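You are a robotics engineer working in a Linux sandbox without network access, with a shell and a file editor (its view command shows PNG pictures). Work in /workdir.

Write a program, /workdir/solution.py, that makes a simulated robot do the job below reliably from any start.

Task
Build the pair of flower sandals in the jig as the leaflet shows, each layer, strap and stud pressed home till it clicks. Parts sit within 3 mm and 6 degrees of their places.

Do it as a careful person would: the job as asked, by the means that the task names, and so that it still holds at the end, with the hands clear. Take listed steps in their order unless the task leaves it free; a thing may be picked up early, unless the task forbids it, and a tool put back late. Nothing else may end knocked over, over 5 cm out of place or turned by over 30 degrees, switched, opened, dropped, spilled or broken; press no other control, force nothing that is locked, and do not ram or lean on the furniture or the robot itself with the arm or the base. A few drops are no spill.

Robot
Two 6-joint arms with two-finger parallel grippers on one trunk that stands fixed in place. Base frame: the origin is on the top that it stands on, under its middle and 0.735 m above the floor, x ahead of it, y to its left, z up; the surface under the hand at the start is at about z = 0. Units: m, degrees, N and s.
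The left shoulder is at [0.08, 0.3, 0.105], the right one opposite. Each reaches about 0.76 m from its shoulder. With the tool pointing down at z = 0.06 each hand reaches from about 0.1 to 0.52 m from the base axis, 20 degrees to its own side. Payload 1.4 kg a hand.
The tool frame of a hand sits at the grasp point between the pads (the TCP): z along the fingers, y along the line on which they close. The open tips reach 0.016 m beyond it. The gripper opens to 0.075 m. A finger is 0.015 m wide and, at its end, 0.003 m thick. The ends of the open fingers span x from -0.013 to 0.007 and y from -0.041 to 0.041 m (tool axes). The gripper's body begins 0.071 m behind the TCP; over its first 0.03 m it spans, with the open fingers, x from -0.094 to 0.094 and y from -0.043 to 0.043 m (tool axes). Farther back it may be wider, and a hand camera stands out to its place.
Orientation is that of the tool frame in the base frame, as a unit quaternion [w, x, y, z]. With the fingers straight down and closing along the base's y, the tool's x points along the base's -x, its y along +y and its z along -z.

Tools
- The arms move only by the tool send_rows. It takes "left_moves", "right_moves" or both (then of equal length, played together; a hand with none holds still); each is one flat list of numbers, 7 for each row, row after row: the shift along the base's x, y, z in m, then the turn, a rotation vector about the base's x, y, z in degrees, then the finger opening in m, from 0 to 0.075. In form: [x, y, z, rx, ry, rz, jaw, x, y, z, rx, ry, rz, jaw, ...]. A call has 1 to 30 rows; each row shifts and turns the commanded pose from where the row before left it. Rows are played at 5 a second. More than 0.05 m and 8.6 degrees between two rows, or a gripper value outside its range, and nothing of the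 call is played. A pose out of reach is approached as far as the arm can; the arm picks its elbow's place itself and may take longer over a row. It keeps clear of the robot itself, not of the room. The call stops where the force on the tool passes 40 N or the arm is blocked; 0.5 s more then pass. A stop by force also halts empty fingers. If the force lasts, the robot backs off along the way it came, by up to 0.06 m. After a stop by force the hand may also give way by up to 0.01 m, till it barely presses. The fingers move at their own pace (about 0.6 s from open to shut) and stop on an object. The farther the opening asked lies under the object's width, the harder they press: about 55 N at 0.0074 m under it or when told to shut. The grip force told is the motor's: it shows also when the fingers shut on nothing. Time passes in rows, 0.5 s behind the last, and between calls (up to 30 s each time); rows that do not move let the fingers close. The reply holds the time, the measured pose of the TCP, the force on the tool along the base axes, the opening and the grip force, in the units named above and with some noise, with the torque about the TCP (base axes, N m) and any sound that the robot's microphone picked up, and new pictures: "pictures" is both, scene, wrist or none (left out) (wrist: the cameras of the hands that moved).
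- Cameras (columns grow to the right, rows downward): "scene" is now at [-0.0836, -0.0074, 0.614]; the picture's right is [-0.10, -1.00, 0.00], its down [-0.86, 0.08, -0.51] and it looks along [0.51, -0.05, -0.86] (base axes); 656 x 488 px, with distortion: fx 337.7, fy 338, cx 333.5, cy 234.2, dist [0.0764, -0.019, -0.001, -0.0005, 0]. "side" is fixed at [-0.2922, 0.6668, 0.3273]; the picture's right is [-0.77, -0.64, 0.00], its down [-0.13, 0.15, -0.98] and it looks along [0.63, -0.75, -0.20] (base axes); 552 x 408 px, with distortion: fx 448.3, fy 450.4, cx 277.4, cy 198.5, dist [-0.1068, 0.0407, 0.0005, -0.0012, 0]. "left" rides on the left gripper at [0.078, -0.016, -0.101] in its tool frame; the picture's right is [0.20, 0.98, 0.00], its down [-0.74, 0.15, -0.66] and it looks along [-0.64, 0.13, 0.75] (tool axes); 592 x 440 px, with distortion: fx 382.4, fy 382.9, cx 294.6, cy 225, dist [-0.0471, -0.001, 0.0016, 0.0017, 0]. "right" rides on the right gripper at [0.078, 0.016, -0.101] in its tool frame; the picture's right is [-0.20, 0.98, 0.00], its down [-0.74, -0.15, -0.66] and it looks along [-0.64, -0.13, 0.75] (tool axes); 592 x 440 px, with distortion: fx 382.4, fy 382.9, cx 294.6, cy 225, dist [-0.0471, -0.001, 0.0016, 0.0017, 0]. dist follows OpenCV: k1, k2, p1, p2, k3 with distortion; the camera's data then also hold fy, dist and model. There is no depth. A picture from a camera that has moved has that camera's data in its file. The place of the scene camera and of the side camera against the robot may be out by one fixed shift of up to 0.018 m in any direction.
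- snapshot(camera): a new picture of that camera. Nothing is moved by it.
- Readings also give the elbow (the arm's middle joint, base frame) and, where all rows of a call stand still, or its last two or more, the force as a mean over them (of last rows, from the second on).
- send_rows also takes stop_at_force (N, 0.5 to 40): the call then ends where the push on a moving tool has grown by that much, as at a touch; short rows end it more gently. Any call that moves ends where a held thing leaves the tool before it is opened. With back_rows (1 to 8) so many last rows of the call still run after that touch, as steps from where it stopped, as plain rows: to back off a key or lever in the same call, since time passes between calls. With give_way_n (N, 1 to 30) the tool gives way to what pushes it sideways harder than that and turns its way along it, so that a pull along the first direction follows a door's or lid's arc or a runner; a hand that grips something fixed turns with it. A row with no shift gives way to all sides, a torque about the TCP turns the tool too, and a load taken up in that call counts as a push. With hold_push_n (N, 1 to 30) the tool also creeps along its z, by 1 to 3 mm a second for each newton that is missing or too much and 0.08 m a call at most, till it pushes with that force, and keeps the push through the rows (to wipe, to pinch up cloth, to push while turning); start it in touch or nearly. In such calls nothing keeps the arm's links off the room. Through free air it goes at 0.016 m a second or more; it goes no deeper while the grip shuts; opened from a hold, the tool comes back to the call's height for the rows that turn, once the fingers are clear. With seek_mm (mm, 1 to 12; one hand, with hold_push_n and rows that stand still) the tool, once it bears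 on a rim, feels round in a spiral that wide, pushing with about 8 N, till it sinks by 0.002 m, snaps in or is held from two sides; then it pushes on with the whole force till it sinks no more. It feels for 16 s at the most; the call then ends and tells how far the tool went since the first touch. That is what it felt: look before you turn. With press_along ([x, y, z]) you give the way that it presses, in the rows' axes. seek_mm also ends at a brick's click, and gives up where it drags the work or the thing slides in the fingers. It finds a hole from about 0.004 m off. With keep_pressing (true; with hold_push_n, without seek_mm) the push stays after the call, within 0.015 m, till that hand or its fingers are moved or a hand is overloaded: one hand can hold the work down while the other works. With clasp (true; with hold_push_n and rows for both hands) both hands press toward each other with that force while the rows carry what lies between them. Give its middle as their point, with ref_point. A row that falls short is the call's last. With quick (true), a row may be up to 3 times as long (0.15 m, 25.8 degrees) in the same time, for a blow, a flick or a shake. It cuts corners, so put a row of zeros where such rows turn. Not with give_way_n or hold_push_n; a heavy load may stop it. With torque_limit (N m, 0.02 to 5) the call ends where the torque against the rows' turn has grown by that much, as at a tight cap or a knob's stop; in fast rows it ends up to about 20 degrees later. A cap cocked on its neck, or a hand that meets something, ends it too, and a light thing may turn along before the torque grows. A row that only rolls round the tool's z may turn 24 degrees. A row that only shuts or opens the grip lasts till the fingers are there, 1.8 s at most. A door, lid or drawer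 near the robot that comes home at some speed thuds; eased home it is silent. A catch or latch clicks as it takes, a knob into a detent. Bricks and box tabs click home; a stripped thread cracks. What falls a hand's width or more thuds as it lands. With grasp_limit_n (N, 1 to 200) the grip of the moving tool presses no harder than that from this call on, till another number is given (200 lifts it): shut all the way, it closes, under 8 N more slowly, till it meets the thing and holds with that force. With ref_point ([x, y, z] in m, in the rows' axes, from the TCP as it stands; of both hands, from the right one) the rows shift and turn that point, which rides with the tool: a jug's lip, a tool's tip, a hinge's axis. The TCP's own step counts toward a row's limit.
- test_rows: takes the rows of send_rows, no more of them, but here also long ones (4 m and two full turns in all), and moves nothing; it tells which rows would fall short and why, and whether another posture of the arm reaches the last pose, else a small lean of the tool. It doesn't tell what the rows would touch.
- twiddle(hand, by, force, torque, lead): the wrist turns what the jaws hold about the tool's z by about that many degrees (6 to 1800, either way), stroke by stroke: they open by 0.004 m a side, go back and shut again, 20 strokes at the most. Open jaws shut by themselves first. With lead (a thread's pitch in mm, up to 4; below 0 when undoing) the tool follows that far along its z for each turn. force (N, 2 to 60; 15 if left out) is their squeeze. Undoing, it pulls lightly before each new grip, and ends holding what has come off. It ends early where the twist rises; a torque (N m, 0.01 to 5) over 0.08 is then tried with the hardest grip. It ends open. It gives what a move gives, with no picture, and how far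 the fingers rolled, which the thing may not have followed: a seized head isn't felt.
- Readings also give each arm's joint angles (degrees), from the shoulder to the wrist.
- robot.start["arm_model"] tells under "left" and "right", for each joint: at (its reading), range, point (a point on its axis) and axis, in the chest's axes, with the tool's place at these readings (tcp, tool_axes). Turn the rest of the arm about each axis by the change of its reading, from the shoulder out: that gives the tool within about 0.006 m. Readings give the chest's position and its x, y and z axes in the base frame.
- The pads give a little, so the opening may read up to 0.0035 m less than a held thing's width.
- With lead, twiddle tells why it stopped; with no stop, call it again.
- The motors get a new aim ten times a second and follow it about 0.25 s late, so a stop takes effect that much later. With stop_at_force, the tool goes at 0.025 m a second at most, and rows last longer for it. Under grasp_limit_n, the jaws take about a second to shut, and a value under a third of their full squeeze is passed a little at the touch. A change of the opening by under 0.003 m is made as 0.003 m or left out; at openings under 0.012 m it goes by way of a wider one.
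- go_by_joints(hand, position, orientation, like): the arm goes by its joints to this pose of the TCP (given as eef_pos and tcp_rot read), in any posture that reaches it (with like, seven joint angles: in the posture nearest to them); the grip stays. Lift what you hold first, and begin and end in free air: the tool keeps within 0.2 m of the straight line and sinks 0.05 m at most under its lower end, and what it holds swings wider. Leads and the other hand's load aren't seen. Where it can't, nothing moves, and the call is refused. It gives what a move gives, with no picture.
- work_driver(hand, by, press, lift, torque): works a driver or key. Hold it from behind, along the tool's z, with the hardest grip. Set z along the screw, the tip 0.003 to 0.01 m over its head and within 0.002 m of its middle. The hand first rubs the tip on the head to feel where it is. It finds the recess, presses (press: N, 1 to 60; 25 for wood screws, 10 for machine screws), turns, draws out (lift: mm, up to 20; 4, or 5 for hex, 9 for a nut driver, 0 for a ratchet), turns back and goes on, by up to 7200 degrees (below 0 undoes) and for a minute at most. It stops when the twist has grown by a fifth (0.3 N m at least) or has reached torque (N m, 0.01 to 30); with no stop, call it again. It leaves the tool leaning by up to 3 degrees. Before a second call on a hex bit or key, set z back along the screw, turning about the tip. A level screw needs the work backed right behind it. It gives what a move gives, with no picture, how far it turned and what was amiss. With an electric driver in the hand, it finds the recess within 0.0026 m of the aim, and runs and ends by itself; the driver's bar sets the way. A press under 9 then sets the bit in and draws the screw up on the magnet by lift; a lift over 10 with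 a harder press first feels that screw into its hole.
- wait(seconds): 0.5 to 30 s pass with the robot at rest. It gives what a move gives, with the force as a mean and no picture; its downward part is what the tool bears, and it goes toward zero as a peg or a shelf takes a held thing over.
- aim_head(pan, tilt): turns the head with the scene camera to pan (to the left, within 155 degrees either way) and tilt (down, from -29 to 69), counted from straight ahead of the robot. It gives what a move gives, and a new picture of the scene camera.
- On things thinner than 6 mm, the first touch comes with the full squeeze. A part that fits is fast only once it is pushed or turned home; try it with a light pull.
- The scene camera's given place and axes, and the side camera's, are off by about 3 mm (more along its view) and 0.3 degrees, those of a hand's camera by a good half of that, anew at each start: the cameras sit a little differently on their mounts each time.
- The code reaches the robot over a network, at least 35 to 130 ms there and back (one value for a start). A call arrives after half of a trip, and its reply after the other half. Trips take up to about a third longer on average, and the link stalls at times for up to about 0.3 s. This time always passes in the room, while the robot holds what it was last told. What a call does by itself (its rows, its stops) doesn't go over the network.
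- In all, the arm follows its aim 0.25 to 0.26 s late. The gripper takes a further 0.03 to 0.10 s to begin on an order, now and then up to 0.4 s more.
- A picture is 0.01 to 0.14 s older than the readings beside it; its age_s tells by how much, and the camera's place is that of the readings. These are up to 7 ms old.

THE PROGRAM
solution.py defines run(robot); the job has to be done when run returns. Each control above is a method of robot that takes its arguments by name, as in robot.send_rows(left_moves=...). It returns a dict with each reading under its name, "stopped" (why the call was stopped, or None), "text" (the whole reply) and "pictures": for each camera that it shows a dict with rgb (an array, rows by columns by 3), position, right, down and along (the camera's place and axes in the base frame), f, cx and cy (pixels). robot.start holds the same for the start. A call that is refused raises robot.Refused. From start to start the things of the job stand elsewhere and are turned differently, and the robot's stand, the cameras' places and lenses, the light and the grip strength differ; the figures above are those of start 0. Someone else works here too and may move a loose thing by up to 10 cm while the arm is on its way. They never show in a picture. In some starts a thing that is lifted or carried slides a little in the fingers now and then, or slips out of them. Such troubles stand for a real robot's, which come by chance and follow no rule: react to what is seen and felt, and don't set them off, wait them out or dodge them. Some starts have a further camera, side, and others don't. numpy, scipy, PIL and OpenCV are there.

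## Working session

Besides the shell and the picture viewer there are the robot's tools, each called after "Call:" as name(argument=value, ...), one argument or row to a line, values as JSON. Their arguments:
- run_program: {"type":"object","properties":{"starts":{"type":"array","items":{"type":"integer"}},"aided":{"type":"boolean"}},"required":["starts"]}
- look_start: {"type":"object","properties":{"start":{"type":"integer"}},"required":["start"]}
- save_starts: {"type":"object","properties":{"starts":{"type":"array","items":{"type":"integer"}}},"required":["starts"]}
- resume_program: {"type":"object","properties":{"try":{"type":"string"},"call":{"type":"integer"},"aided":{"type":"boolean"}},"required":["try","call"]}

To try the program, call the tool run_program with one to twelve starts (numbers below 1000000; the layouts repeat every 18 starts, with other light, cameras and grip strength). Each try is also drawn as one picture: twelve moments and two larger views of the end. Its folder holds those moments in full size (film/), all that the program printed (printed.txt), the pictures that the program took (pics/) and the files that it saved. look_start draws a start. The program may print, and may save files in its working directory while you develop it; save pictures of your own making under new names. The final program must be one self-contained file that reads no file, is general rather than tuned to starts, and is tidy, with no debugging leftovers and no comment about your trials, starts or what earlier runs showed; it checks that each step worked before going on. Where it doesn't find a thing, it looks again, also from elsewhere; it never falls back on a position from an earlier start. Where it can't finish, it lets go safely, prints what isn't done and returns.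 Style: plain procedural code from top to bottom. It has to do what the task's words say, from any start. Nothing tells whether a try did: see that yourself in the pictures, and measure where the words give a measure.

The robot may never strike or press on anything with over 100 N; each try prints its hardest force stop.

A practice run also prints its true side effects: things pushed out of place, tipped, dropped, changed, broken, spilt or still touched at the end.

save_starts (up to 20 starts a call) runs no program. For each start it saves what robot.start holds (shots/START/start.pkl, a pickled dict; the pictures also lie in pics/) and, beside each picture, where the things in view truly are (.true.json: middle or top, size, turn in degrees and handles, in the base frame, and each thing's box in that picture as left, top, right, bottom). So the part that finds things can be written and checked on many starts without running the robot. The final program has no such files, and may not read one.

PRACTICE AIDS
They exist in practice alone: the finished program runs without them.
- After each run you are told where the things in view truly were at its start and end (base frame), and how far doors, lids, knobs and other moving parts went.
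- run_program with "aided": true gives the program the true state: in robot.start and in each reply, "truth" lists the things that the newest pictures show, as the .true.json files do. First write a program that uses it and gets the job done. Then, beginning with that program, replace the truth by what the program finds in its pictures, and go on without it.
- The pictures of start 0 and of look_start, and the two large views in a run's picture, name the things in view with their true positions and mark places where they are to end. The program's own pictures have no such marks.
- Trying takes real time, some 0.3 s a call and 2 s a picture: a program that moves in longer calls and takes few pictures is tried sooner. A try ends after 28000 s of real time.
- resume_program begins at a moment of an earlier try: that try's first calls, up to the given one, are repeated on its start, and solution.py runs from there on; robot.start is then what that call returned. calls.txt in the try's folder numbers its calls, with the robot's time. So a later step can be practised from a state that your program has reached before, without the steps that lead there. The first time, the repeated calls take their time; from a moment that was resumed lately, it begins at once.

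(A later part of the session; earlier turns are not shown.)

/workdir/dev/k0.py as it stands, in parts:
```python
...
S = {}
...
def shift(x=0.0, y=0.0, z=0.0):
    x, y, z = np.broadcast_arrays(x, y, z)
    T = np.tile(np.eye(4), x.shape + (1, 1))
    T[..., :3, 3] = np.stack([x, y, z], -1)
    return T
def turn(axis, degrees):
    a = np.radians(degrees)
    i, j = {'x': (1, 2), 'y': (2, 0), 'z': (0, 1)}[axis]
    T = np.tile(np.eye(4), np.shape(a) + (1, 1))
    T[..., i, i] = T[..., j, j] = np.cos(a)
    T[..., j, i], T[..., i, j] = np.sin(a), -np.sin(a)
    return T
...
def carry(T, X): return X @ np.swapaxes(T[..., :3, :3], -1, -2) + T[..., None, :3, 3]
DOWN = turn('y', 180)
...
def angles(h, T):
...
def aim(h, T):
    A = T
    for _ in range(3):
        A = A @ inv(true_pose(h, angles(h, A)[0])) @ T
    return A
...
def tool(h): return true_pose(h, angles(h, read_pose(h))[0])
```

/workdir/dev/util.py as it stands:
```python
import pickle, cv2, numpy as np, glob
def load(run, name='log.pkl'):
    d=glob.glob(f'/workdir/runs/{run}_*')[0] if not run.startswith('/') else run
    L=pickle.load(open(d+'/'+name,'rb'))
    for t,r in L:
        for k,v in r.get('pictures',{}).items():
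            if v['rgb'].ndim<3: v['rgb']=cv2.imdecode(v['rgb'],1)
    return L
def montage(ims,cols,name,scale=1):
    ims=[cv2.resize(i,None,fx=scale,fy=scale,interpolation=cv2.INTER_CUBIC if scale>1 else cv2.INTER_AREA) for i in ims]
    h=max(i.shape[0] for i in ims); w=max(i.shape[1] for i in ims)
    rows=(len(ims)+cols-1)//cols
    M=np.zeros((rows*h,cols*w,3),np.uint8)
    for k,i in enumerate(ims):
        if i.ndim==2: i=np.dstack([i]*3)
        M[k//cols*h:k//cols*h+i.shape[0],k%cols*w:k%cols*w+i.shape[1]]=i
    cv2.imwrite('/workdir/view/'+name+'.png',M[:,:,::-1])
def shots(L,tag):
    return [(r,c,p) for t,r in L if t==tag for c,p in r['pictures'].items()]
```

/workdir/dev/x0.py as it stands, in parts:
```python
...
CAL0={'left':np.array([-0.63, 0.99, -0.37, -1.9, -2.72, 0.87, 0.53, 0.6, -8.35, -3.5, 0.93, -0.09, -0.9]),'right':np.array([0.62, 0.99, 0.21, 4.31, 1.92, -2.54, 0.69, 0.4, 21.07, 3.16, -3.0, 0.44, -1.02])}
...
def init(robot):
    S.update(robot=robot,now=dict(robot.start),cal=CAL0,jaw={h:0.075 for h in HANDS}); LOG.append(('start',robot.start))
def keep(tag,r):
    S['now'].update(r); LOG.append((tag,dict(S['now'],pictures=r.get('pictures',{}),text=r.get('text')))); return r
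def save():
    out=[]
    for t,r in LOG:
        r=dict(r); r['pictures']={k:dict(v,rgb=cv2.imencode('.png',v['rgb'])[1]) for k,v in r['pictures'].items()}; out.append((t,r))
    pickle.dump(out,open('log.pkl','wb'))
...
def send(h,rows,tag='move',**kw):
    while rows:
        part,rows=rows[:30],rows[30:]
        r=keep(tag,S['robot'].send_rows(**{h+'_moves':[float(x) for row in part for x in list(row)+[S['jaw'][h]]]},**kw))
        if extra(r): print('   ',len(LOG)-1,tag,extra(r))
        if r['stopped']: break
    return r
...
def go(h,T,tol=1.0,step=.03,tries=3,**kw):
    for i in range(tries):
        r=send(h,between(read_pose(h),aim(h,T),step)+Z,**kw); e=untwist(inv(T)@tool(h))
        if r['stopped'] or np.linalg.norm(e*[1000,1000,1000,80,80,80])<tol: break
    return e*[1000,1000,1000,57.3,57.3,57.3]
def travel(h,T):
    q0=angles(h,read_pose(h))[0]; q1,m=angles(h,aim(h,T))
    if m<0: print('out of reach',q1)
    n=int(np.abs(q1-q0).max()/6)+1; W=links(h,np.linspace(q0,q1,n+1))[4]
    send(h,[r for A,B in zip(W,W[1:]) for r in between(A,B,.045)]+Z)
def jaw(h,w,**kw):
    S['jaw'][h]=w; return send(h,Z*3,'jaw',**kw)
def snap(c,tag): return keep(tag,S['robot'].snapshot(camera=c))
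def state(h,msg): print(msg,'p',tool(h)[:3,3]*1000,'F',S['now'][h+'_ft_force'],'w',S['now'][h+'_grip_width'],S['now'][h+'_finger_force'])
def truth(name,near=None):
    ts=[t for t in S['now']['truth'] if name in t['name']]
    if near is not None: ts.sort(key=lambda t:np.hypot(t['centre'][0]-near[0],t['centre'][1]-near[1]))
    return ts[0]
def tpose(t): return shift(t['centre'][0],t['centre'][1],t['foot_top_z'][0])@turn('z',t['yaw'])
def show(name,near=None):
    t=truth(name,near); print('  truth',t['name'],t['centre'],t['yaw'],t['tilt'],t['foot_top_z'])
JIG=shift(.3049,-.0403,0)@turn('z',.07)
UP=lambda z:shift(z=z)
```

Call:
run_program(
  starts=[0],
  aided=true,
)

```text
start 0: the program ran to its end; ended at 146 s after 128 calls; force stops 0; side effects: none; picture: runs/005_start0/film.png
truly, at the start (base frame, m): left tread sole middle [0.18, 0.13, 0.007], turned -180.0 degrees; heel cushion middle [0.146, -0.003, 0.007], turned -145.0 degrees; strap flower middle [0.577, 0.236, 0.003], turned 67.0 degrees; right tread sole middle [0.204, -0.21, 0.007], turned -7.0 degrees; heel cushion middle [0.357, 0.096, 0.007], turned 61.0 degrees; strap flower middle [0.405, 0.212, 0.003], turned 99.0 degrees; left midsole middle [0.465, 0.13, 0.009], turned 0.0 degrees; left footbed middle [0.235, 0.268, 0.016], turned -19.0 degrees; left toe strap middle [0.373, 0.307, 0.011], turned 91.0 degrees; left instep strap middle [0.518, 0.215, 0.011], turned -86.0 degrees; flower stud middle [0.45, 0.035, 0.006], turned -87.0 degrees; right midsole middle [0.43, -0.213, 0.009], turned 5.0 degrees; right footbed middle [0.234, -0.342, 0.016], turned -11.0 degrees; right toe strap middle [0.468, -0.413, 0.011], turned 120.0 degrees; right instep strap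 middle [0.426, -0.317, 0.011], turned 80.0 degrees; flower stud middle [0.435, -0.089, 0.006], turned 95.0 degrees
truly, at the end (base frame, m): left tread sole middle [0.18, 0.13, 0.007], turned -180.0 degrees; heel cushion middle [0.256, -0.087, 0.036], turned -175.0 degrees; strap flower middle [0.577, 0.236, 0.003], turned 67.0 degrees; right tread sole middle [0.306, -0.086, 0.021], turned 0.0 degrees; heel cushion middle [0.357, 0.096, 0.007], turned 61.0 degrees; strap flower middle [0.405, 0.212, 0.003], turned 99.0 degrees; left midsole middle [0.465, 0.13, 0.009], turned 0.0 degrees; left footbed middle [0.235, 0.268, 0.016], turned -19.0 degrees; left toe strap middle [0.373, 0.307, 0.011], turned 91.0 degrees; left instep strap middle [0.518, 0.215, 0.011], turned -86.0 degrees; flower stud middle [0.45, 0.035, 0.006], turned -87.0 degrees; right midsole middle [0.306, -0.086, 0.031], turned 0.0 degrees; right footbed middle [0.234, -0.342, 0.016], turned -11.0 degrees; right toe strap middle [0.468, -0.413, 0.011], turned 120.0 degrees; right instep strap middle [0.426, -0.317, 0.011], turned 80.0 degrees; flower stud middle [0.435, -0.089, 0.006], turned 95.0 degrees

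  truth right midsole [0.306, -0.086, 0.031] 0.0 0 [0.022, 0.039]
== cushion
[-0.5  0.4 -0.6 -0.1  0.2  0.2]
shut p [145.6  -3.2  23.2] F [-0.4, -0.6, 1.0] w 0.0229 32.9
  truth heel cushion [0.147, -0.004, 0.046] -145.0 0 [0.04, 0.053]
[ 0.8 -0.7  1.5 -0.2  0.2  0. ]
  truth heel cushion [0.257, -0.087, 0.046] -175.0 0 [0.039, 0.053]
goal z 51.50000000000001
    86 move ["stopped in row 8 (right hand): the force on the tool changed by as much as was asked; the commanded pose now lies on the row's line, as far along as the tool got"]
touch p [255.7 -87.   51.5] F [1.2, 0.2, 1.2] w 0.0229 32.7
push 4 p [255.9 -87.2  51.2] F [-0.2, -0.3, 2.5] w 0.0229 33.5
push 8 p [255.4 -87.   51.1] F [1.4, 0.5, 7.8] w 0.0229 33.2
push 14 p [255.4 -86.8  50.4] F [0.7, -1.7, 14.0] w 0.0229 33.1
push 20 p [255.  -86.9  50. ] F [2.2, -0.5, 21.0] w 0.0229 33.2
push 28 p [253.3 -88.5  47.2] F [3.1, -1.4, 28.4] w 0.0229 33.4
  truth heel cushion [0.257, -0.087, 0.036] -175.0 0 [0.029, 0.042]
  truth heel cushion [0.257, -0.087, 0.036] -175.0 0 [0.029, 0.042]
== right footbed
    102 move ["right hand out of reach, approached as far as the arm can: row 2 (row 2: the arm would meet the robot's body; short by 0.016 m and 0.0 degrees)"]
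    103 move ["right hand out of reach, approached as far as the arm can: row 1 (row 1: the arm would meet the robot's body; short by 0.018 m and 0.0 degrees)"]
    104 move ["right hand out of reach, approached as far as the arm can: row 1 (row 1: the arm would meet the robot's body; short by 0.017 m and 0.0 degrees)"]
[ -0.5  -0.3 -16.8  -0.   -0.1  -0.2]
shut p [ 219.2 -342.7   45.3] F [-0.3, -0.6, -0.3] w 0.0 0.1
  truth right footbed [0.234, -0.342, 0.016] -11.0 0 [0.012, 0.019]
[-0.5  0.1  1.1  0.   0.1  0.1]
  truth right footbed [0.234, -0.342, 0.016] -11.0 0 [0.012, 0.019]
goal z 50.7
    119 move ["stopped in row 8 (right hand): the force on the tool changed by as much as was asked; the commanded pose now lies on the row's line, as far along as the tool got"]
touch p [290.6 -88.9  51.1] F [-1.2, -1.3, 0.0] w 0.0 0.1
push 4 p [290.1 -88.1  50.3] F [1.4, -0.2, 6.5] w 0.0 0.1
push 8 p [290.2 -88.1  49.8] F [-1.0, -1.9, 9.2] w 0.0 0.0
push 14 p [289.6 -88.1  49.6] F [2.2, 0.0, 14.0] w 0.0 0.2
push 20 p [289.6 -88.3  49. ] F [2.8, 0.3, 22.1] w 0.0 0.1
push 28 p [287.8 -89.2  46.5] F [2.6, -0.8, 27.6] w 0.0 0.0
  truth right footbed [0.234, -0.342, 0.016] -11.0 0 [0.012, 0.019]
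  truth right footbed [0.234, -0.342, 0.016] -11.0 0 [0.012, 0.019]
```

```bash
cd /workdir; head -42 runs/005_start0/printed.txt | cut -c1-220; cd dev; python - <<'E'
from util import *
L=load('005')
ims=[p['rgb'] for t,r in L[1:] for p in r['pictures'].values() if t.split()[0] in('held','over','after','pressed','at')]
montage([ims[i] for i in (0,1,3,4,5,6,8,11,13,15,18,20)],4,'a',0.7)
E
```

```text
== right tread
[ 0.2  0.4  0.4 -0.  -0.3 -0.2]
shut p [ 187.7 -211.1   16.6] F [1.9, 0.5, 0.3] w 0.0488 32.9
  truth right tread sole [0.203, -0.21, 0.047] -7.0 0 [0.04, 0.054]
[-0.  -0.2 -0.1  0.   0.1 -0.1]
  truth right tread sole [0.305, -0.087, 0.035] 0.0 0 [0.027, 0.042]
goal z 31.2
    23 move ["stopped in row 9 (right hand): the force on the tool changed by as much as was asked; the commanded pose now lies on the row's line, as far along as the tool got"]
touch p [289.7 -89.   30. ] F [1.0, -1.0, 2.3] w 0.0486 32.7
push 4 p [289.7 -89.1  29.8] F [0.5, -0.3, 3.8] w 0.0486 33.0
push 8 p [289.5 -88.9  29.3] F [2.8, 0.6, 8.3] w 0.0486 32.2
push 14 p [289.5 -89.   28.8] F [1.2, 0.4, 13.8] w 0.0486 33.1
push 20 p [288.9 -88.8  28.1] F [3.1, 0.6, 19.5] w 0.0486 32.9
push 28 p [287.2 -90.1  25.4] F [2.6, 0.8, 28.0] w 0.0486 32.8
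  truth right tread sole [0.305, -0.087, 0.021] 0.0 0 [0.014, 0.029]
  truth right tread sole [0.305, -0.085, 0.021] 0.0 0 [0.014, 0.028]
== right midsole
[ 0.4  0.7  0.4 -0.1  0.1 -0.2]
shut p [ 415.1 -216.5   17.5] F [1.1, 0.5, 0.1] w 0.0365 30.2
  truth right midsole [0.428, -0.213, 0.048] 7.0 2 [0.038, 0.057]
[-0.1 -0.   0.4  0.1 -0.2  0.2]
  truth right midsole [0.306, -0.087, 0.042] 0.0 0 [0.034, 0.051]
goal z 40.49999999999999
    55 move ["stopped in row 8 (right hand): the force on the tool changed by as much as was asked; the commanded pose now lies on the row's line, as far along as the tool got"]
touch p [290.1 -88.4  41.4] F [0.2, -0.4, 0.8] w 0.0526 33.4
push 4 p [290.3 -88.8  40.9] F [-0.3, -0.2, 5.1] w 0.0526 33.7
push 8 p [290.  -88.8  40.4] F [1.4, 1.0, 11.6] w 0.0526 33.9
    58 move ['heard: snap']
push 14 p [290.2 -88.8  39. ] F [0.7, 1.7, 14.9] w 0.0526 33.6
push 20 p [289.9 -88.5  38.5] F [0.8, -0.8, 20.3] w 0.0526 33.7
push 28 p [288.3 -90.2  35.8] F [1.4, 1.7, 28.3] w 0.0526 34.0
  truth right midsole [0.306, -0.086, 0.031] 0.0 0 [0.022, 0.039]
  truth right midsole [0.306, -0.086, 0.031] 0.0 0 [0.022, 0.039]
== cushion
[-0.5  0.4 -0.6 -0.1  0.2  0.2]
shut p [145.6  -3.2  23.2] F [-0.4, -0.6, 1.0] w 0.0229 32.9
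  truth heel cushion [0.147, -0.004, 0.046] -145.0 0 [0.04, 0.053]
[ 0.8 -0.7  1.5 -0.2  0.2  0. ]
  truth heel cushion [0.257, -0.087, 0.046] -175.0 0 [0.039, 0.053]
goal z 51.50000000000001
    86 move ["stopped in row 8 (right hand): the force on the tool changed by as much as was asked; the commanded pose now lies on the row's line, as far along as the tool got"]
touch p [255.7 -87.   51.5] F [1.2, 0.2, 1.2] w 0.0229 32.7
```

View /workdir/view/a.png

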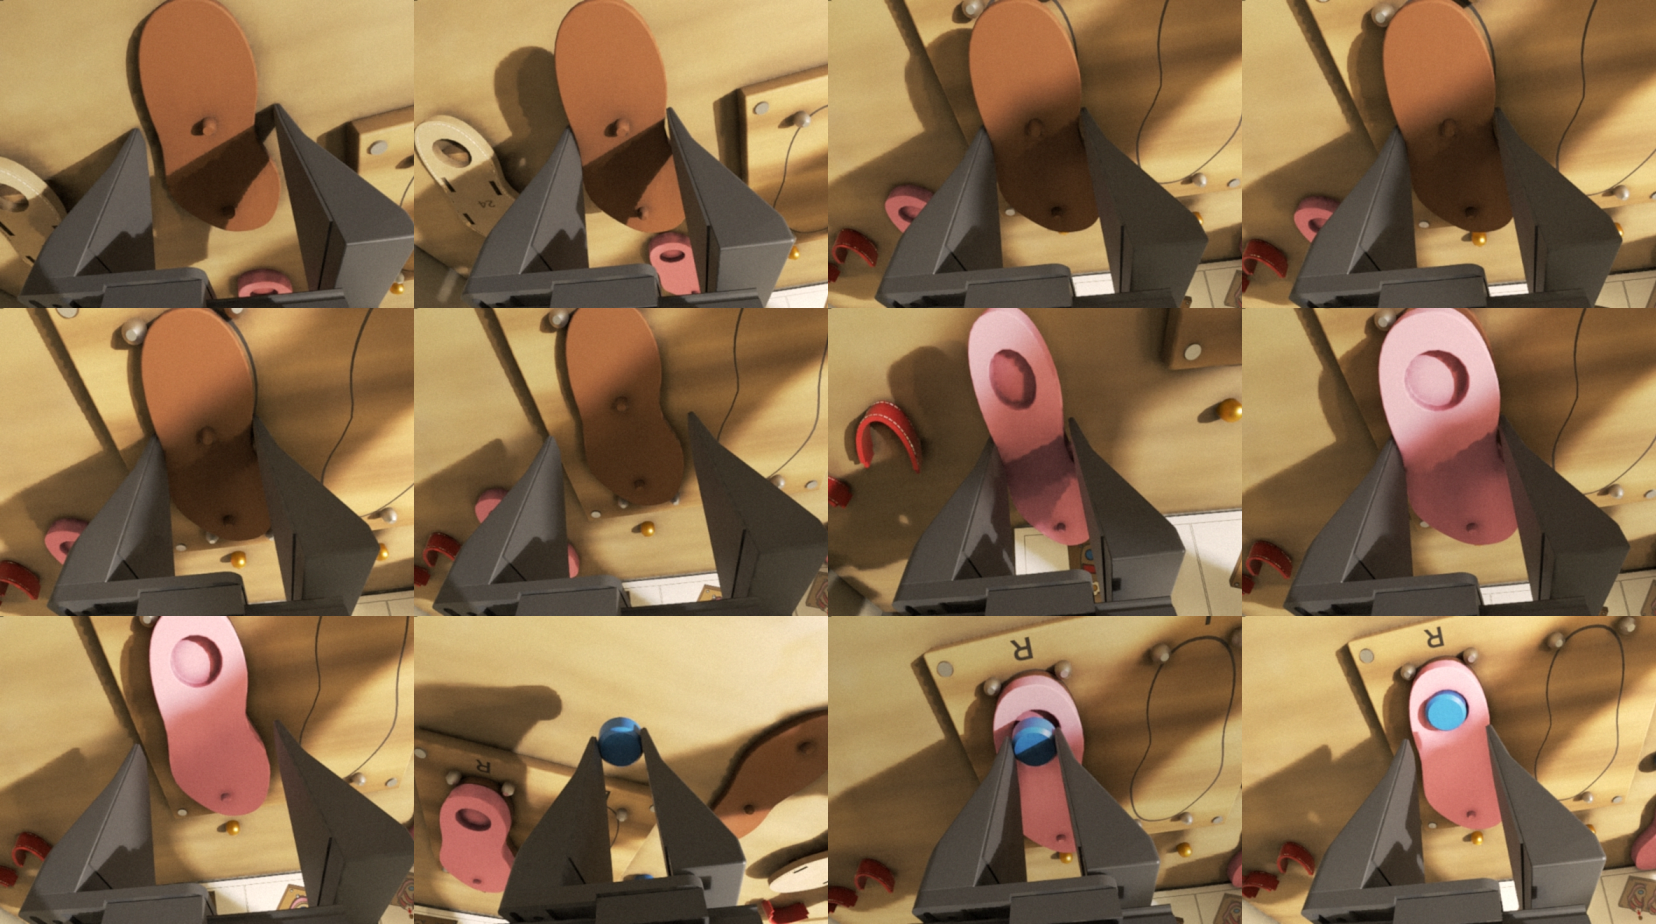

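```bash
cd /workdir/dev; python - <<'E'
from util import *
L=load('005')
for i,(t,r) in enumerate(L):
    if 38<i<64: print(i,t,r['clock'],r['right_grip_width'],r['right_finger_force'],r['right_eef_pos'],[ (x['centre'],x['size'],x['yaw'],x['tilt']) for x in r['truth'] if x['name']=='right midsole'])
print([k for k in L[58][1]], L[58][1].get('heard'))
print(L[103][1]['right_joint angles'],L[103][1]['right_eef_pos'],L[103][1]['right_tcp_rot'])
ims=[p['rgb'] for t,r in L[38:64] for p in r['pictures'].values()]
montage(ims,3,'a',0.9)
E
```

```text
39 pre right midsole 42.8 0.0696 0.1 [0.415, -0.2119, 0.0569] [([0.43, -0.213, 0.009], [0.151, 0.067, 0.017], 5.0, 0)]
40 move 44.1 0.0696 0.0 [0.4161, -0.2135, 0.022] [([0.43, -0.213, 0.009], [0.151, 0.067, 0.017], 5.0, 0)]
41 move 45.0 0.0696 0.1 [0.4144, -0.2114, 0.0186] [([0.43, -0.213, 0.009], [0.151, 0.067, 0.017], 5.0, 0)]
42 at right midsole 45.0 0.0696 0.1 [0.4144, -0.2114, 0.0186] [([0.43, -0.213, 0.009], [0.151, 0.067, 0.017], 5.0, 0)]
43 jaw 47.9 0.0365 30.2 [0.4146, -0.2113, 0.018] [([0.428, -0.213, 0.009], [0.151, 0.067, 0.017], 7.0, 2)]
44 move 49.1 0.0365 30.6 [0.4145, -0.2115, 0.057] [([0.428, -0.213, 0.048], [0.151, 0.067, 0.017], 7.0, 2)]
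45 held right midsole 49.1 0.0365 30.6 [0.4145, -0.2115, 0.057] [([0.428, -0.213, 0.048], [0.151, 0.067, 0.017], 7.0, 2)]
46 move 50.3 0.0365 30.9 [0.4142, -0.2112, 0.1007] [([0.428, -0.213, 0.091], [0.151, 0.067, 0.017], 7.0, 2)]
47 move 52.3 0.0365 30.9 [0.2842, -0.0761, 0.1141] [([0.303, -0.088, 0.103], [0.151, 0.067, 0.017], 3.0, 1)]
48 over right midsole 52.3 0.0365 30.9 [0.2842, -0.0761, 0.1141] [([0.303, -0.088, 0.103], [0.151, 0.067, 0.017], 3.0, 1)]
49 move 53.5 0.0365 30.2 [0.2858, -0.0738, 0.0692] [([0.305, -0.086, 0.059], [0.151, 0.067, 0.017], 3.0, 1)]
50 move 54.5 0.0365 30.8 [0.2848, -0.0756, 0.0675] [([0.303, -0.087, 0.057], [0.151, 0.067, 0.017], 2.0, 1)]
51 over right midsole 54.5 0.0365 30.8 [0.2848, -0.0756, 0.0675] [([0.303, -0.087, 0.057], [0.151, 0.067, 0.017], 2.0, 1)]
52 move 56.1 0.0523 37.4 [0.2837, -0.0747, 0.0551] [([0.305, -0.086, 0.043], [0.151, 0.067, 0.017], 0.0, 0)]
53 move 57.1 0.0526 33.8 [0.2847, -0.0749, 0.0547] [([0.306, -0.087, 0.042], [0.151, 0.067, 0.017], 0.0, 0)]
54 over right midsole 57.1 0.0526 33.8 [0.2847, -0.0749, 0.0547] [([0.306, -0.087, 0.042], [0.151, 0.067, 0.017], 0.0, 0)]
55 move 59.3 0.0526 33.4 [0.2848, -0.0743, 0.0441] [([0.306, -0.086, 0.032], [0.151, 0.067, 0.017], 0.0, 0)]
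56 move 61.4 0.0526 33.7 [0.285, -0.0747, 0.0435] [([0.306, -0.086, 0.032], [0.151, 0.067, 0.017], 0.0, 0)]
57 move 63.6 0.0526 33.9 [0.2847, -0.0747, 0.0431] [([0.306, -0.086, 0.032], [0.151, 0.067, 0.017], 0.0, 0)]
58 move 65.8 0.0526 33.6 [0.2849, -0.0747, 0.0417] [([0.306, -0.086, 0.031], [0.151, 0.067, 0.017], 0.0, 0)]
59 move 68.0 0.0526 33.7 [0.2846, -0.0744, 0.0412] [([0.306, -0.086, 0.031], [0.151, 0.067, 0.017], 0.0, 0)]
60 move 70.1 0.0526 34.0 [0.2829, -0.0761, 0.0383] [([0.306, -0.086, 0.031], [0.151, 0.067, 0.017], 0.0, 0)]
61 pressed right midsole 70.1 0.0526 34.0 [0.2829, -0.0761, 0.0383] [([0.306, -0.086, 0.031], [0.151, 0.067, 0.017], 0.0, 0)]
62 jaw 71.6 0.0694 0.0 [0.2835, -0.0748, 0.0315] [([0.306, -0.086, 0.031], [0.151, 0.067, 0.017], 0.0, 0)]
63 move 72.8 0.0696 0.0 [0.2845, -0.0732, 0.0775] [([0.306, -0.086, 0.031], [0.151, 0.067, 0.017], 0.0, 0)]
['stopped', 'text', 'clock', 'left_eef_pos', 'left_tcp_rot', 'left_ft_force', 'left_moment', 'left_grip_width', 'left_finger_force', 'left_joint angles', 'left_elbow', 'right_eef_pos', 'right_tcp_rot', 'right_ft_force', 'right_moment', 'right_grip_width', 'right_finger_force', 'right_joint angles', 'right_elbow', 'chest position', 'chest axes', 'head pan, tilt', 'truth', 'pictures', 'arm_model', 'left_mean force', 'right_mean force', "right joints allow a turn about the tool's z of", 'taken', 'stopped in row 9 (right hand)', 'stopped in row 8 (right hand)', 'heard'] snap
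[-16.4, -15.9, 0.0, 135.5, 55.6, 88.8, -2.4] [0.2203, -0.3454, 0.0467] [0.043, 0.121, 0.992, 0.004]
```

View /workdir/view/a.png

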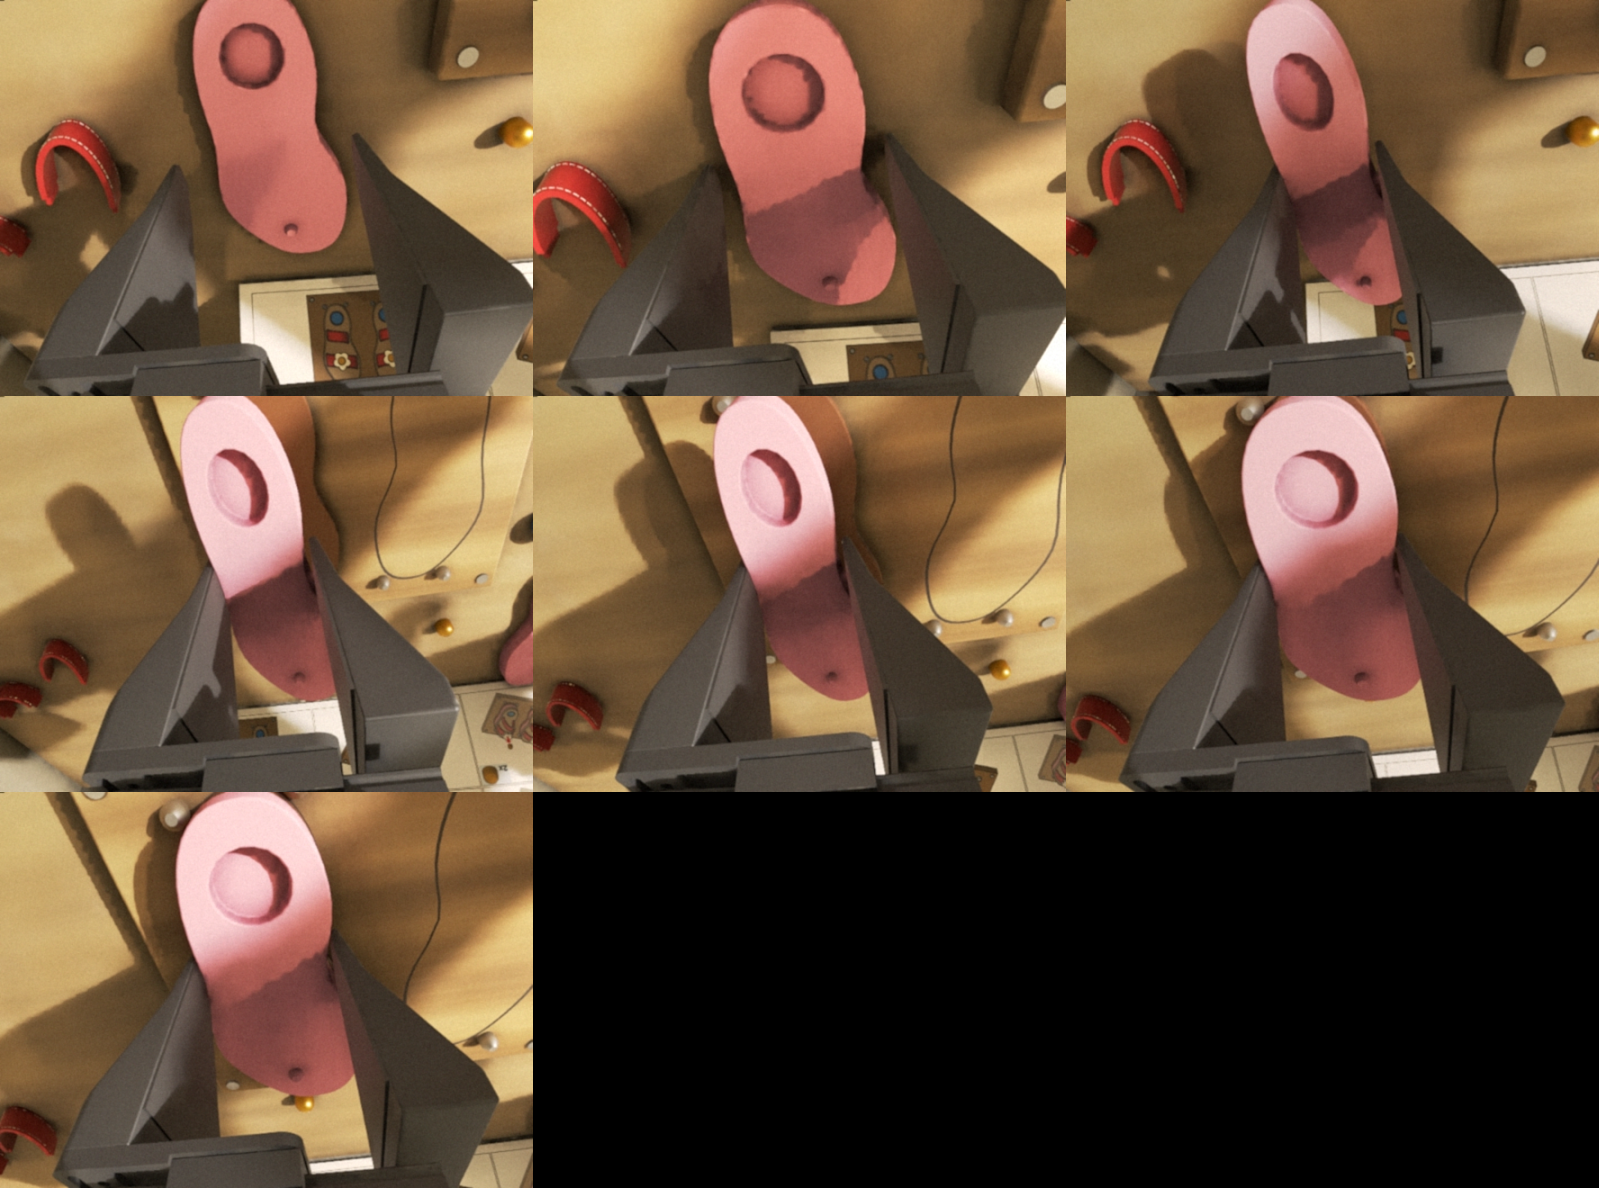

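```bash
cd /workdir/dev; sed -n 96,102p ../runs/005_start0/calls.txt; cat > t.py <<'E'
exec(open('k0.py').read()); exec(open('x0.py').read()); S['cal']=CAL0
rng=np.random.default_rng(0)
B=np.array([[x,y,z] for x in(-.094,0,.094) for y in(-.043,.043) for z in(-.071,-.11)]+[[x,y,z] for x in (-.07,-.02) for y in(-.095,.095) for z in (-.071,-.1)]+[[0,0,.016]])
out=[]
for ty,tx in [(45,0),(58,0),(70,0),(-45,0),(-58,0),(-70,0),(0,45),(0,60),(0,-60),(45,20),(45,-20),(-45,20),(-45,-20),(55,35),(-55,35)]:
    best=None
    for h in ('right',):
        N=20000; yaw=rng.uniform(-180,180,N); x=rng.uniform(.1,.5,N); y=rng.uniform(-.4,-.1,N)
        R=DOWN@turn('x',tx)@turn('y',ty); P=carry(R,B); z=-P[:,2].min()
        T=shift(x,y,z-.01)@turn('z',yaw)@R; X=carry(T,B)
        low=X[...,2]<.02
        free=np.minimum(np.minimum(X[...,0]-.13,.5-X[...,0]),np.minimum(X[...,1]+.29,-.15-X[...,1]))
        free=np.where(low,free,1).min(1); free=np.minimum(free,np.where(X[...,2]<.06,-.13-X[...,1],1).min(1)); free=np.minimum(free,(np.linalg.norm(X-[.06,-.3,.1],axis=2).min(1)-.1))
        m=np.minimum(angles(h,aim(h,T))[1],angles(h,aim(h,shift(z=.05)@T))[1]); sc=np.minimum(m/300,free); i=sc.argmax()
        print(ty,tx,round(z,3),round(sc[i],3),x[i].round(3),y[i].round(3),yaw[i].round(0),angles(h,aim(h,T[i]))[0])
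        if sc[i]>0: out.append((ty,tx,round(float(z),3),round(float(x[i]),3),round(float(y[i]),3),round(float(yaw[i]))))
print(out)
E
python t.py
```

```text
96 108.8 s send_rows
97 111.6 s send_rows
98 111.7 s snapshot
99 112.9 s send_rows
100 113.8 s send_rows
101 113.9 s snapshot
102 114.9 s send_rows
45 0 0.016 -0.003 0.337 -0.156 -45.0 [  5.1  41.9  96.4  69.7 -35.2  44. ]
58 0 0.042 0.043 0.285 -0.342 89.0 [ 29.3  26.  130.2  59.6  44.6 -38.6]
70 0 0.064 0.037 0.371 -0.331 98.0 [ 26.4  38.  113.4  67.   60.7 -41.8]
-45 0 0.016 0.026 0.434 -0.225 -2.0 [ 15.2   2.6 139.8 -11.1  11.   15.6]
-58 0 0.042 0.045 0.407 -0.343 -82.0 [ 12.3  19.5 112.8  51.   56.2 101.5]
-70 0 0.064 0.041 0.434 -0.334 -75.0 [ 16.9  22.6 109.7  50.3  68.3  99.9]
0 45 0.017 0.037 0.395 -0.247 99.0 [ 20.7  -7.4 158.8 -21.    6.6 -79. ]
0 60 0.047 0.052 0.322 -0.343 2.0 [ 19.1  25.6 116.   61.8  54.1  34.8]
0 -60 0.047 0.021 0.256 -0.168 33.0 [  5.9  27.8 114.5  71.4 -52.5 -42.4]
45 20 0.032 0.024 0.226 -0.186 -49.0 [  3.4  27.2 121.9  69.7 -26.8  54.6]
45 -20 0.032 0.007 0.199 -0.273 42.0 [ 21.4  29.5 119.7  75.4  -1.4 -25.2]
-45 20 0.03 0.016 0.368 -0.266 -22.0 [ 25.4  -1.3 138.4  14.3  41.7  32.7]
-45 -20 0.03 0.029 0.383 -0.258 -17.0 [  4.2 -16.  155.3 -13.    0.8  31.7]
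55 35 0.068 0.057 0.338 -0.336 86.0 [ 27.2  19.9 127.4  46.9  58.5 -25.9]
-55 35 0.054 0.054 0.44 -0.323 -44.0 [ 17.1  20.9 112.5  29.2  59.7  37.6]
[(58, 0, 0.042, 0.285, -0.342, 89), (70, 0, 0.064, 0.371, -0.331, 98), (-45, 0, 0.016, 0.434, -0.225, -2), (-58, 0, 0.042, 0.407, -0.343, -82), (-70, 0, 0.064, 0.434, -0.334, -75), (0, 45, 0.017, 0.395, -0.247, 99), (0, 60, 0.047, 0.322, -0.343, 2), (0, -60, 0.047, 0.256, -0.168, 33), (45, 20, 0.032, 0.226, -0.186, -49), (45, -20, 0.032, 0.199, -0.273, 42), (-45, 20, 0.03, 0.368, -0.266, -22), (-45, -20, 0.03, 0.383, -0.258, -17), (55, 35, 0.068, 0.338, -0.336, 86), (-55, 35, 0.054, 0.44, -0.323, -44)]
```

```bash
cd /workdir/dev; python - <<'E'
import pickle
s=open('x0.py').read()
s+='''
def put(h,name,T,G,goal,w,grip=40,forces=(4,8,14,20,25),near=None,hover=.012):
    print('==',name)
    jaw(h,w); A=T@G; B=A.copy(); B[2,3]=.10; travel(h,B); go(h,UP(.04)@A); snap(h,'pre '+name); print(go(h,A)); snap(h,'at '+name)
    jaw(h,0,grasp_limit_n=grip); state(h,'shut'); go(h,UP(.04)@A,tries=1); snap(h,'held '+name); show(name,A[:2,3]); go(h,B,tries=1)
    A=goal@G; B=A.copy(); B[2,3]=max(.12,A[2,3]+.04); travel(h,B); go(h,UP(.025)@A); snap(h,'over '+name); print(go(h,UP(hover)@A,tol=.6)); snap(h,'over '+name); show(name,A[:2,3])
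    print('goal z',A[2,3]*1000)
    send(h,[np.array([0,0,-.002,0,0,0])]*int(hover*500+4),stop_at_force=6); state(h,'touch')
    for f in forces:
        send(h,Z*8,hold_push_n=f); state(h,'push %d'%f)
    snap(h,'pressed '+name); show(name,A[:2,3]); jaw(h,w); go(h,UP(.05)@tool(h),tries=1); snap(h,'after '+name); show(name,A[:2,3])
'''
open('x0.py','w').write(s)
E
cat > e6.py <<'E'
def run(robot):
    init(robot); h='right'; seat=JIG@shift(0.0005,-.0456,.014)
    try:
        name='right footbed'
        put(h,name,tpose(truth(name)),shift(-.013,-.003,.0012)@turn('y',14)@UP(.0155)@DOWN,seat@UP(.020),.07)
        jaw(h,0.03)
        for ty,tx,z,x,y,yaw in [(58, 0, 0.042, 0.285, -0.342, 89), (70, 0, 0.064, 0.371, -0.331, 98), (-45, 0, 0.016, 0.434, -0.225, -2), (-58, 0, 0.042, 0.407, -0.343, -82), (-70, 0, 0.064, 0.434, -0.334, -75), (0, 45, 0.017, 0.395, -0.247, 99), (0, 60, 0.047, 0.322, -0.343, 2), (0, -60, 0.047, 0.256, -0.168, 33), (45, 20, 0.032, 0.226, -0.186, -49), (45, -20, 0.032, 0.199, -0.273, 42), (-45, 20, 0.03, 0.368, -0.266, -22), (-45, -20, 0.03, 0.383, -0.258, -17), (55, 35, 0.068, 0.338, -0.336, 86), (-55, 35, 0.054, 0.44, -0.323, -44)]:
            T=shift(x,y,z)@turn('z',yaw)@DOWN@turn('x',tx)@turn('y',ty); B=T.copy(); B[2,3]=.13
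            travel(h,B); go(h,UP(.025)@T,tries=2)
            r=keep('tilt',robot.send_rows(right_moves=[0,0,-.005,0,0,0,.03]*int((z+.025)/.005),stop_at_force=8)); print(ty,tx,'box',z*1000,'got',tool(h)[:3,3]*1000,bool(r['stopped']),r['right_ft_force'],r['right_moment'])
            if 'side' in robot.start['pictures'] or 1: snap('scene','tilt')
            go(h,B,tries=1)
        travel('left',shift(.3,.16,.16)@turn('z',-90)@DOWN@turn('y',-35))
        for yaw in (0,90,45,150):
            travel(h,shift(.33,-.1,.1)@turn('z',yaw)@DOWN); snap('left','hand')
    finally: save()
E
cat k0.py x0.py e6.py > ../solution.py
```

```text
(no output)
```

Call:
resume_program(
  try="005_start0",
  call=96,
  aided=true,
)

```text
start 0: the program ran to its end; ended at 309 s after 124 calls; force stops 0; side effects: none; picture: runs/006_start0/film.png
truly, at the start (base frame, m): left tread sole middle [0.18, 0.13, 0.007], turned -180.0 degrees; heel cushion middle [0.146, -0.003, 0.007], turned -145.0 degrees; strap flower middle [0.577, 0.236, 0.003], turned 67.0 degrees; right tread sole middle [0.204, -0.21, 0.007], turned -7.0 degrees; heel cushion middle [0.357, 0.096, 0.007], turned 61.0 degrees; strap flower middle [0.405, 0.212, 0.003], turned 99.0 degrees; left midsole middle [0.465, 0.13, 0.009], turned 0.0 degrees; left footbed middle [0.235, 0.268, 0.016], turned -19.0 degrees; left toe strap middle [0.373, 0.307, 0.011], turned 91.0 degrees; left instep strap middle [0.518, 0.215, 0.011], turned -86.0 degrees; flower stud middle [0.45, 0.035, 0.006], turned -87.0 degrees; right midsole middle [0.43, -0.213, 0.009], turned 5.0 degrees; right footbed middle [0.234, -0.342, 0.016], turned -11.0 degrees; right toe strap middle [0.468, -0.413, 0.011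], turned 120.0 degrees; right instep strap middle [0.426, -0.317, 0.011], turned 80.0 degrees; flower stud middle [0.435, -0.089, 0.006], turned 95.0 degrees
truly, at the end (base frame, m): left tread sole middle [0.18, 0.13, 0.007], turned -180.0 degrees; heel cushion middle [0.256, -0.085, 0.036], turned -174.0 degrees; strap flower middle [0.577, 0.236, 0.003], turned 67.0 degrees; right tread sole middle [0.305, -0.086, 0.021], turned 0.0 degrees; heel cushion middle [0.357, 0.096, 0.007], turned 61.0 degrees; strap flower middle [0.405, 0.212, 0.003], turned 99.0 degrees; left midsole middle [0.465, 0.13, 0.009], turned 0.0 degrees; left footbed middle [0.235, 0.268, 0.016], turned -19.0 degrees; left toe strap middle [0.373, 0.307, 0.011], turned 91.0 degrees; left instep strap middle [0.518, 0.215, 0.011], turned -86.0 degrees; flower stud middle [0.45, 0.035, 0.006], turned -87.0 degrees; right midsole middle [0.305, -0.086, 0.031], turned -1.0 degrees; right footbed middle [0.304, -0.086, 0.039], turned -2.0 degrees; right toe strap middle [0.468, -0.413, 0.011], turned 120.0 degrees; right instep strap middle [0.427, -0.317, 0.011], turned 82.0 degrees; flower stud middle [0.435, -0.089, 0.006], turned 95.0 degrees
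 5 N']
-45 0 box 16.0 got [ 434.4 -226.2   15.5] True [-1.8, 0.4, 0.9] [0.0, 0.02, -0.04]
-58 0 box 42.0 got [ 405.9 -342.6   28.4] True [-3.0, -0.8, 0.6] [0.01, 0.01, -0.01]
-70 0 box 64.0 got [ 433.2 -334.2   58.8] True [0.0, -0.5, 1.7] [0.04, 0.04, -0.01]
0 45 box 17.0 got [ 395.1 -247.4   23.9] True [-0.8, 1.0, 0.3] [0.02, -0.01, -0.01]
0 60 box 47.0 got [ 321.7 -344.5   24.2] True [-2.2, -1.2, 0.1] [-0.03, -0.02, 0.03]
out of reach [  5.9  17.8 104.8  90.8 -52.7 -42. ]
    73 move ['right hand out of reach, approached as far as the arm can: row 28 (row 28: joint 4 at its end (1 is at the shoulder); short by 0.006 m and 4.0 degrees)']
0 -60 box 47.0 got [ 254.9 -166.7   23.2] True [1.7, -0.6, -0.8] [0.05, 0.01, -0.06]
    79 move ['right hand out of reach, approached as far as the arm can: row 4 (row 4: joint 4 at its end (1 is at the shoulder); short by 0.011 m and 0.0 degrees)']
out of reach [  3.6  13.9 111.4  93.6 -26.7  54.4]
    80 move ['right hand out of reach, approached as far as the arm can: row 3 (row 3: joint 4 at its end (1 is at the shoulder); short by 0.004 m and 3.0 degrees)']
45 20 box 32.0 got [ 225.8 -185.8   39.8] True [1.0, -0.1, 1.2] [0.0, 0.04, 0.03]
    85 move ['right hand out of reach, approached as far as the arm can: row 4 (row 4: joint 4 at its end (1 is at the shoulder); short by 0.024 m and 0.0 degrees)']
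out of reach [ 21.6  16.  110.1  98.6  -1.2 -25.3]
    86 move ['right hand out of reach, approached as far as the arm can: row 1 (row 1: joint 4 at its end (1 is at the shoulder); short by 0.005 m and 4.0 degrees)']
    87 move ['right hand out of reach, approached as far as the arm can: row 1 (row 1: joint 4 at its end (1 is at the shoulder); short by 0.004 m and 3.0 degrees)']
    88 move ['right hand out of reach, approached as far as the arm can: row 1 (row 1: joint 4 at its end (1 is at the shoulder); short by 0.003 m and 3.0 degrees)']
45 -20 box 32.0 got [ 217.8 -193.1   44.5] False [-1.5, 0.8, 1.4] [0.0, 0.04, -0.03]
    91 move ['right hand out of reach, approached as far as the arm can: row 5 (row 5: joint 4 at its end (1 is at the shoulder); short by 0.005 m and 3.0 degrees)']
-45 20 box 30.0 got [ 368.1 -266.8   21.5] True [-1.3, 0.9, 0.2] [-0.07, 0.0, 0.01]
-45 -20 box 30.0 got [ 382.6 -257.8   20.5] True [-5.0, -0.4, 4.7] [-0.05, 0.15, -0.03]
55 35 box 68.0 got [ 339.5 -336.2   60.4] True [0.6, 1.5, 0.1] [-0.05, 0.05, -0.01]
-55 35 box 54.0 got [ 441.8 -324.2   33. ] True [0.8, 0.8, 0.2] [0.01, 0.0, 0.0]
```

```bash
cd /workdir; head -28 runs/006_start0/printed.txt | cut -c1-200; cd dev; python - <<'E'
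from util import *
L=load('006')
montage([p['rgb'] for r,c,p in shots(L,'hand')],2,'a',1.4)
ims=[p['rgb'] for t,r in L[1:] for p in r['pictures'].values() if 'footbed' in t]
montage(ims[:6],3,'b',0.9)
E
```

```text
== right footbed
[-0.8 -0.2 -0.   0.2 -0.1  0.2]
shut p [ 222.7 -342.6   29.7] F [-1.2, -1.3, 3.1] w 0.0534 36.7
  truth right footbed [0.238, -0.342, 0.051] -14.0 3 [0.044, 0.058]
[-0.1  0.   1.1  0.3 -0.1 -0.2]
  truth right footbed [0.308, -0.087, 0.048] -2.0 2 [0.042, 0.053]
goal z 50.239583757277956
    20 move ["stopped in row 5 (right hand): the force on the tool changed by as much as was asked; the commanded pose now lies on the row's line, as far along as the tool got"]
touch p [294.7 -89.7  57. ] F [-2.1, -1.5, 0.6] w 0.0533 35.9
push 4 p [294.2 -89.   56.5] F [1.8, -0.1, 4.4] w 0.0533 35.7
push 8 p [293.9 -89.2  56. ] F [4.1, 0.5, 7.7] w 0.0533 36.2
push 14 p [292.8 -88.1  52.4] F [6.2, -0.4, 13.8] w 0.0532 35.4
    24 move ['heard: snap']
push 20 p [292.5 -88.1  50.7] F [7.4, -3.0, 19.5] w 0.0532 35.1
push 25 p [291.  -88.5  48.8] F [8.6, -4.1, 24.8] w 0.0532 35.4
  truth right footbed [0.304, -0.086, 0.039] -2.0 1 [0.035, 0.044]
  truth right footbed [0.304, -0.086, 0.039] -2.0 0 [0.035, 0.042]
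58 0 box 42.0 got [ 285.1 -342.7   51.8] True [1.2, 0.3, -0.3] [-0.03, 0.05, 0.01]
70 0 box 64.0 got [ 372.  -330.5   79.3] True [1.0, 0.2, 1.7] [-0.01, 0.04, -0.02]
    41 move ['the right forearm leant on something, up to 5 N']
-45 0 box 16.0 got [ 434.4 -226.2   15.5] True [-1.8, 0.4, 0.9] [0.0, 0.02, -0.04]
-58 0 box 42.0 got [ 405.9 -342.6   28.4] True [-3.0, -0.8, 0.6] [0.01, 0.01, -0.01]
-70 0 box 64.0 got [ 433.2 -334.2   58.8] True [0.0, -0.5, 1.7] [0.04, 0.04, -0.01]
0 45 box 17.0 got [ 395.1 -247.4   23.9] True [-0.8, 1.0, 0.3] [0.02, -0.01, -0.01]
0 60 box 47.0 got [ 321.7 -344.5   24.2] True [-2.2, -1.2, 0.1] [-0.03, -0.02, 0.03]
out of reach [  5.9  17.8 104.8  90.8 -52.7 -42. ]
    73 move ['right hand out of reach, approached as far as the arm can: row 28 (row 28: joint 4 at its end (1 is at the shoulder); short by 0.006 m and 4.0 degrees)']
0 -60 box 47.0 got [ 254.9 -166.7   23.2] True [1.7, -0.6, -0.8] [0.05, 0.01, -0.06]
```

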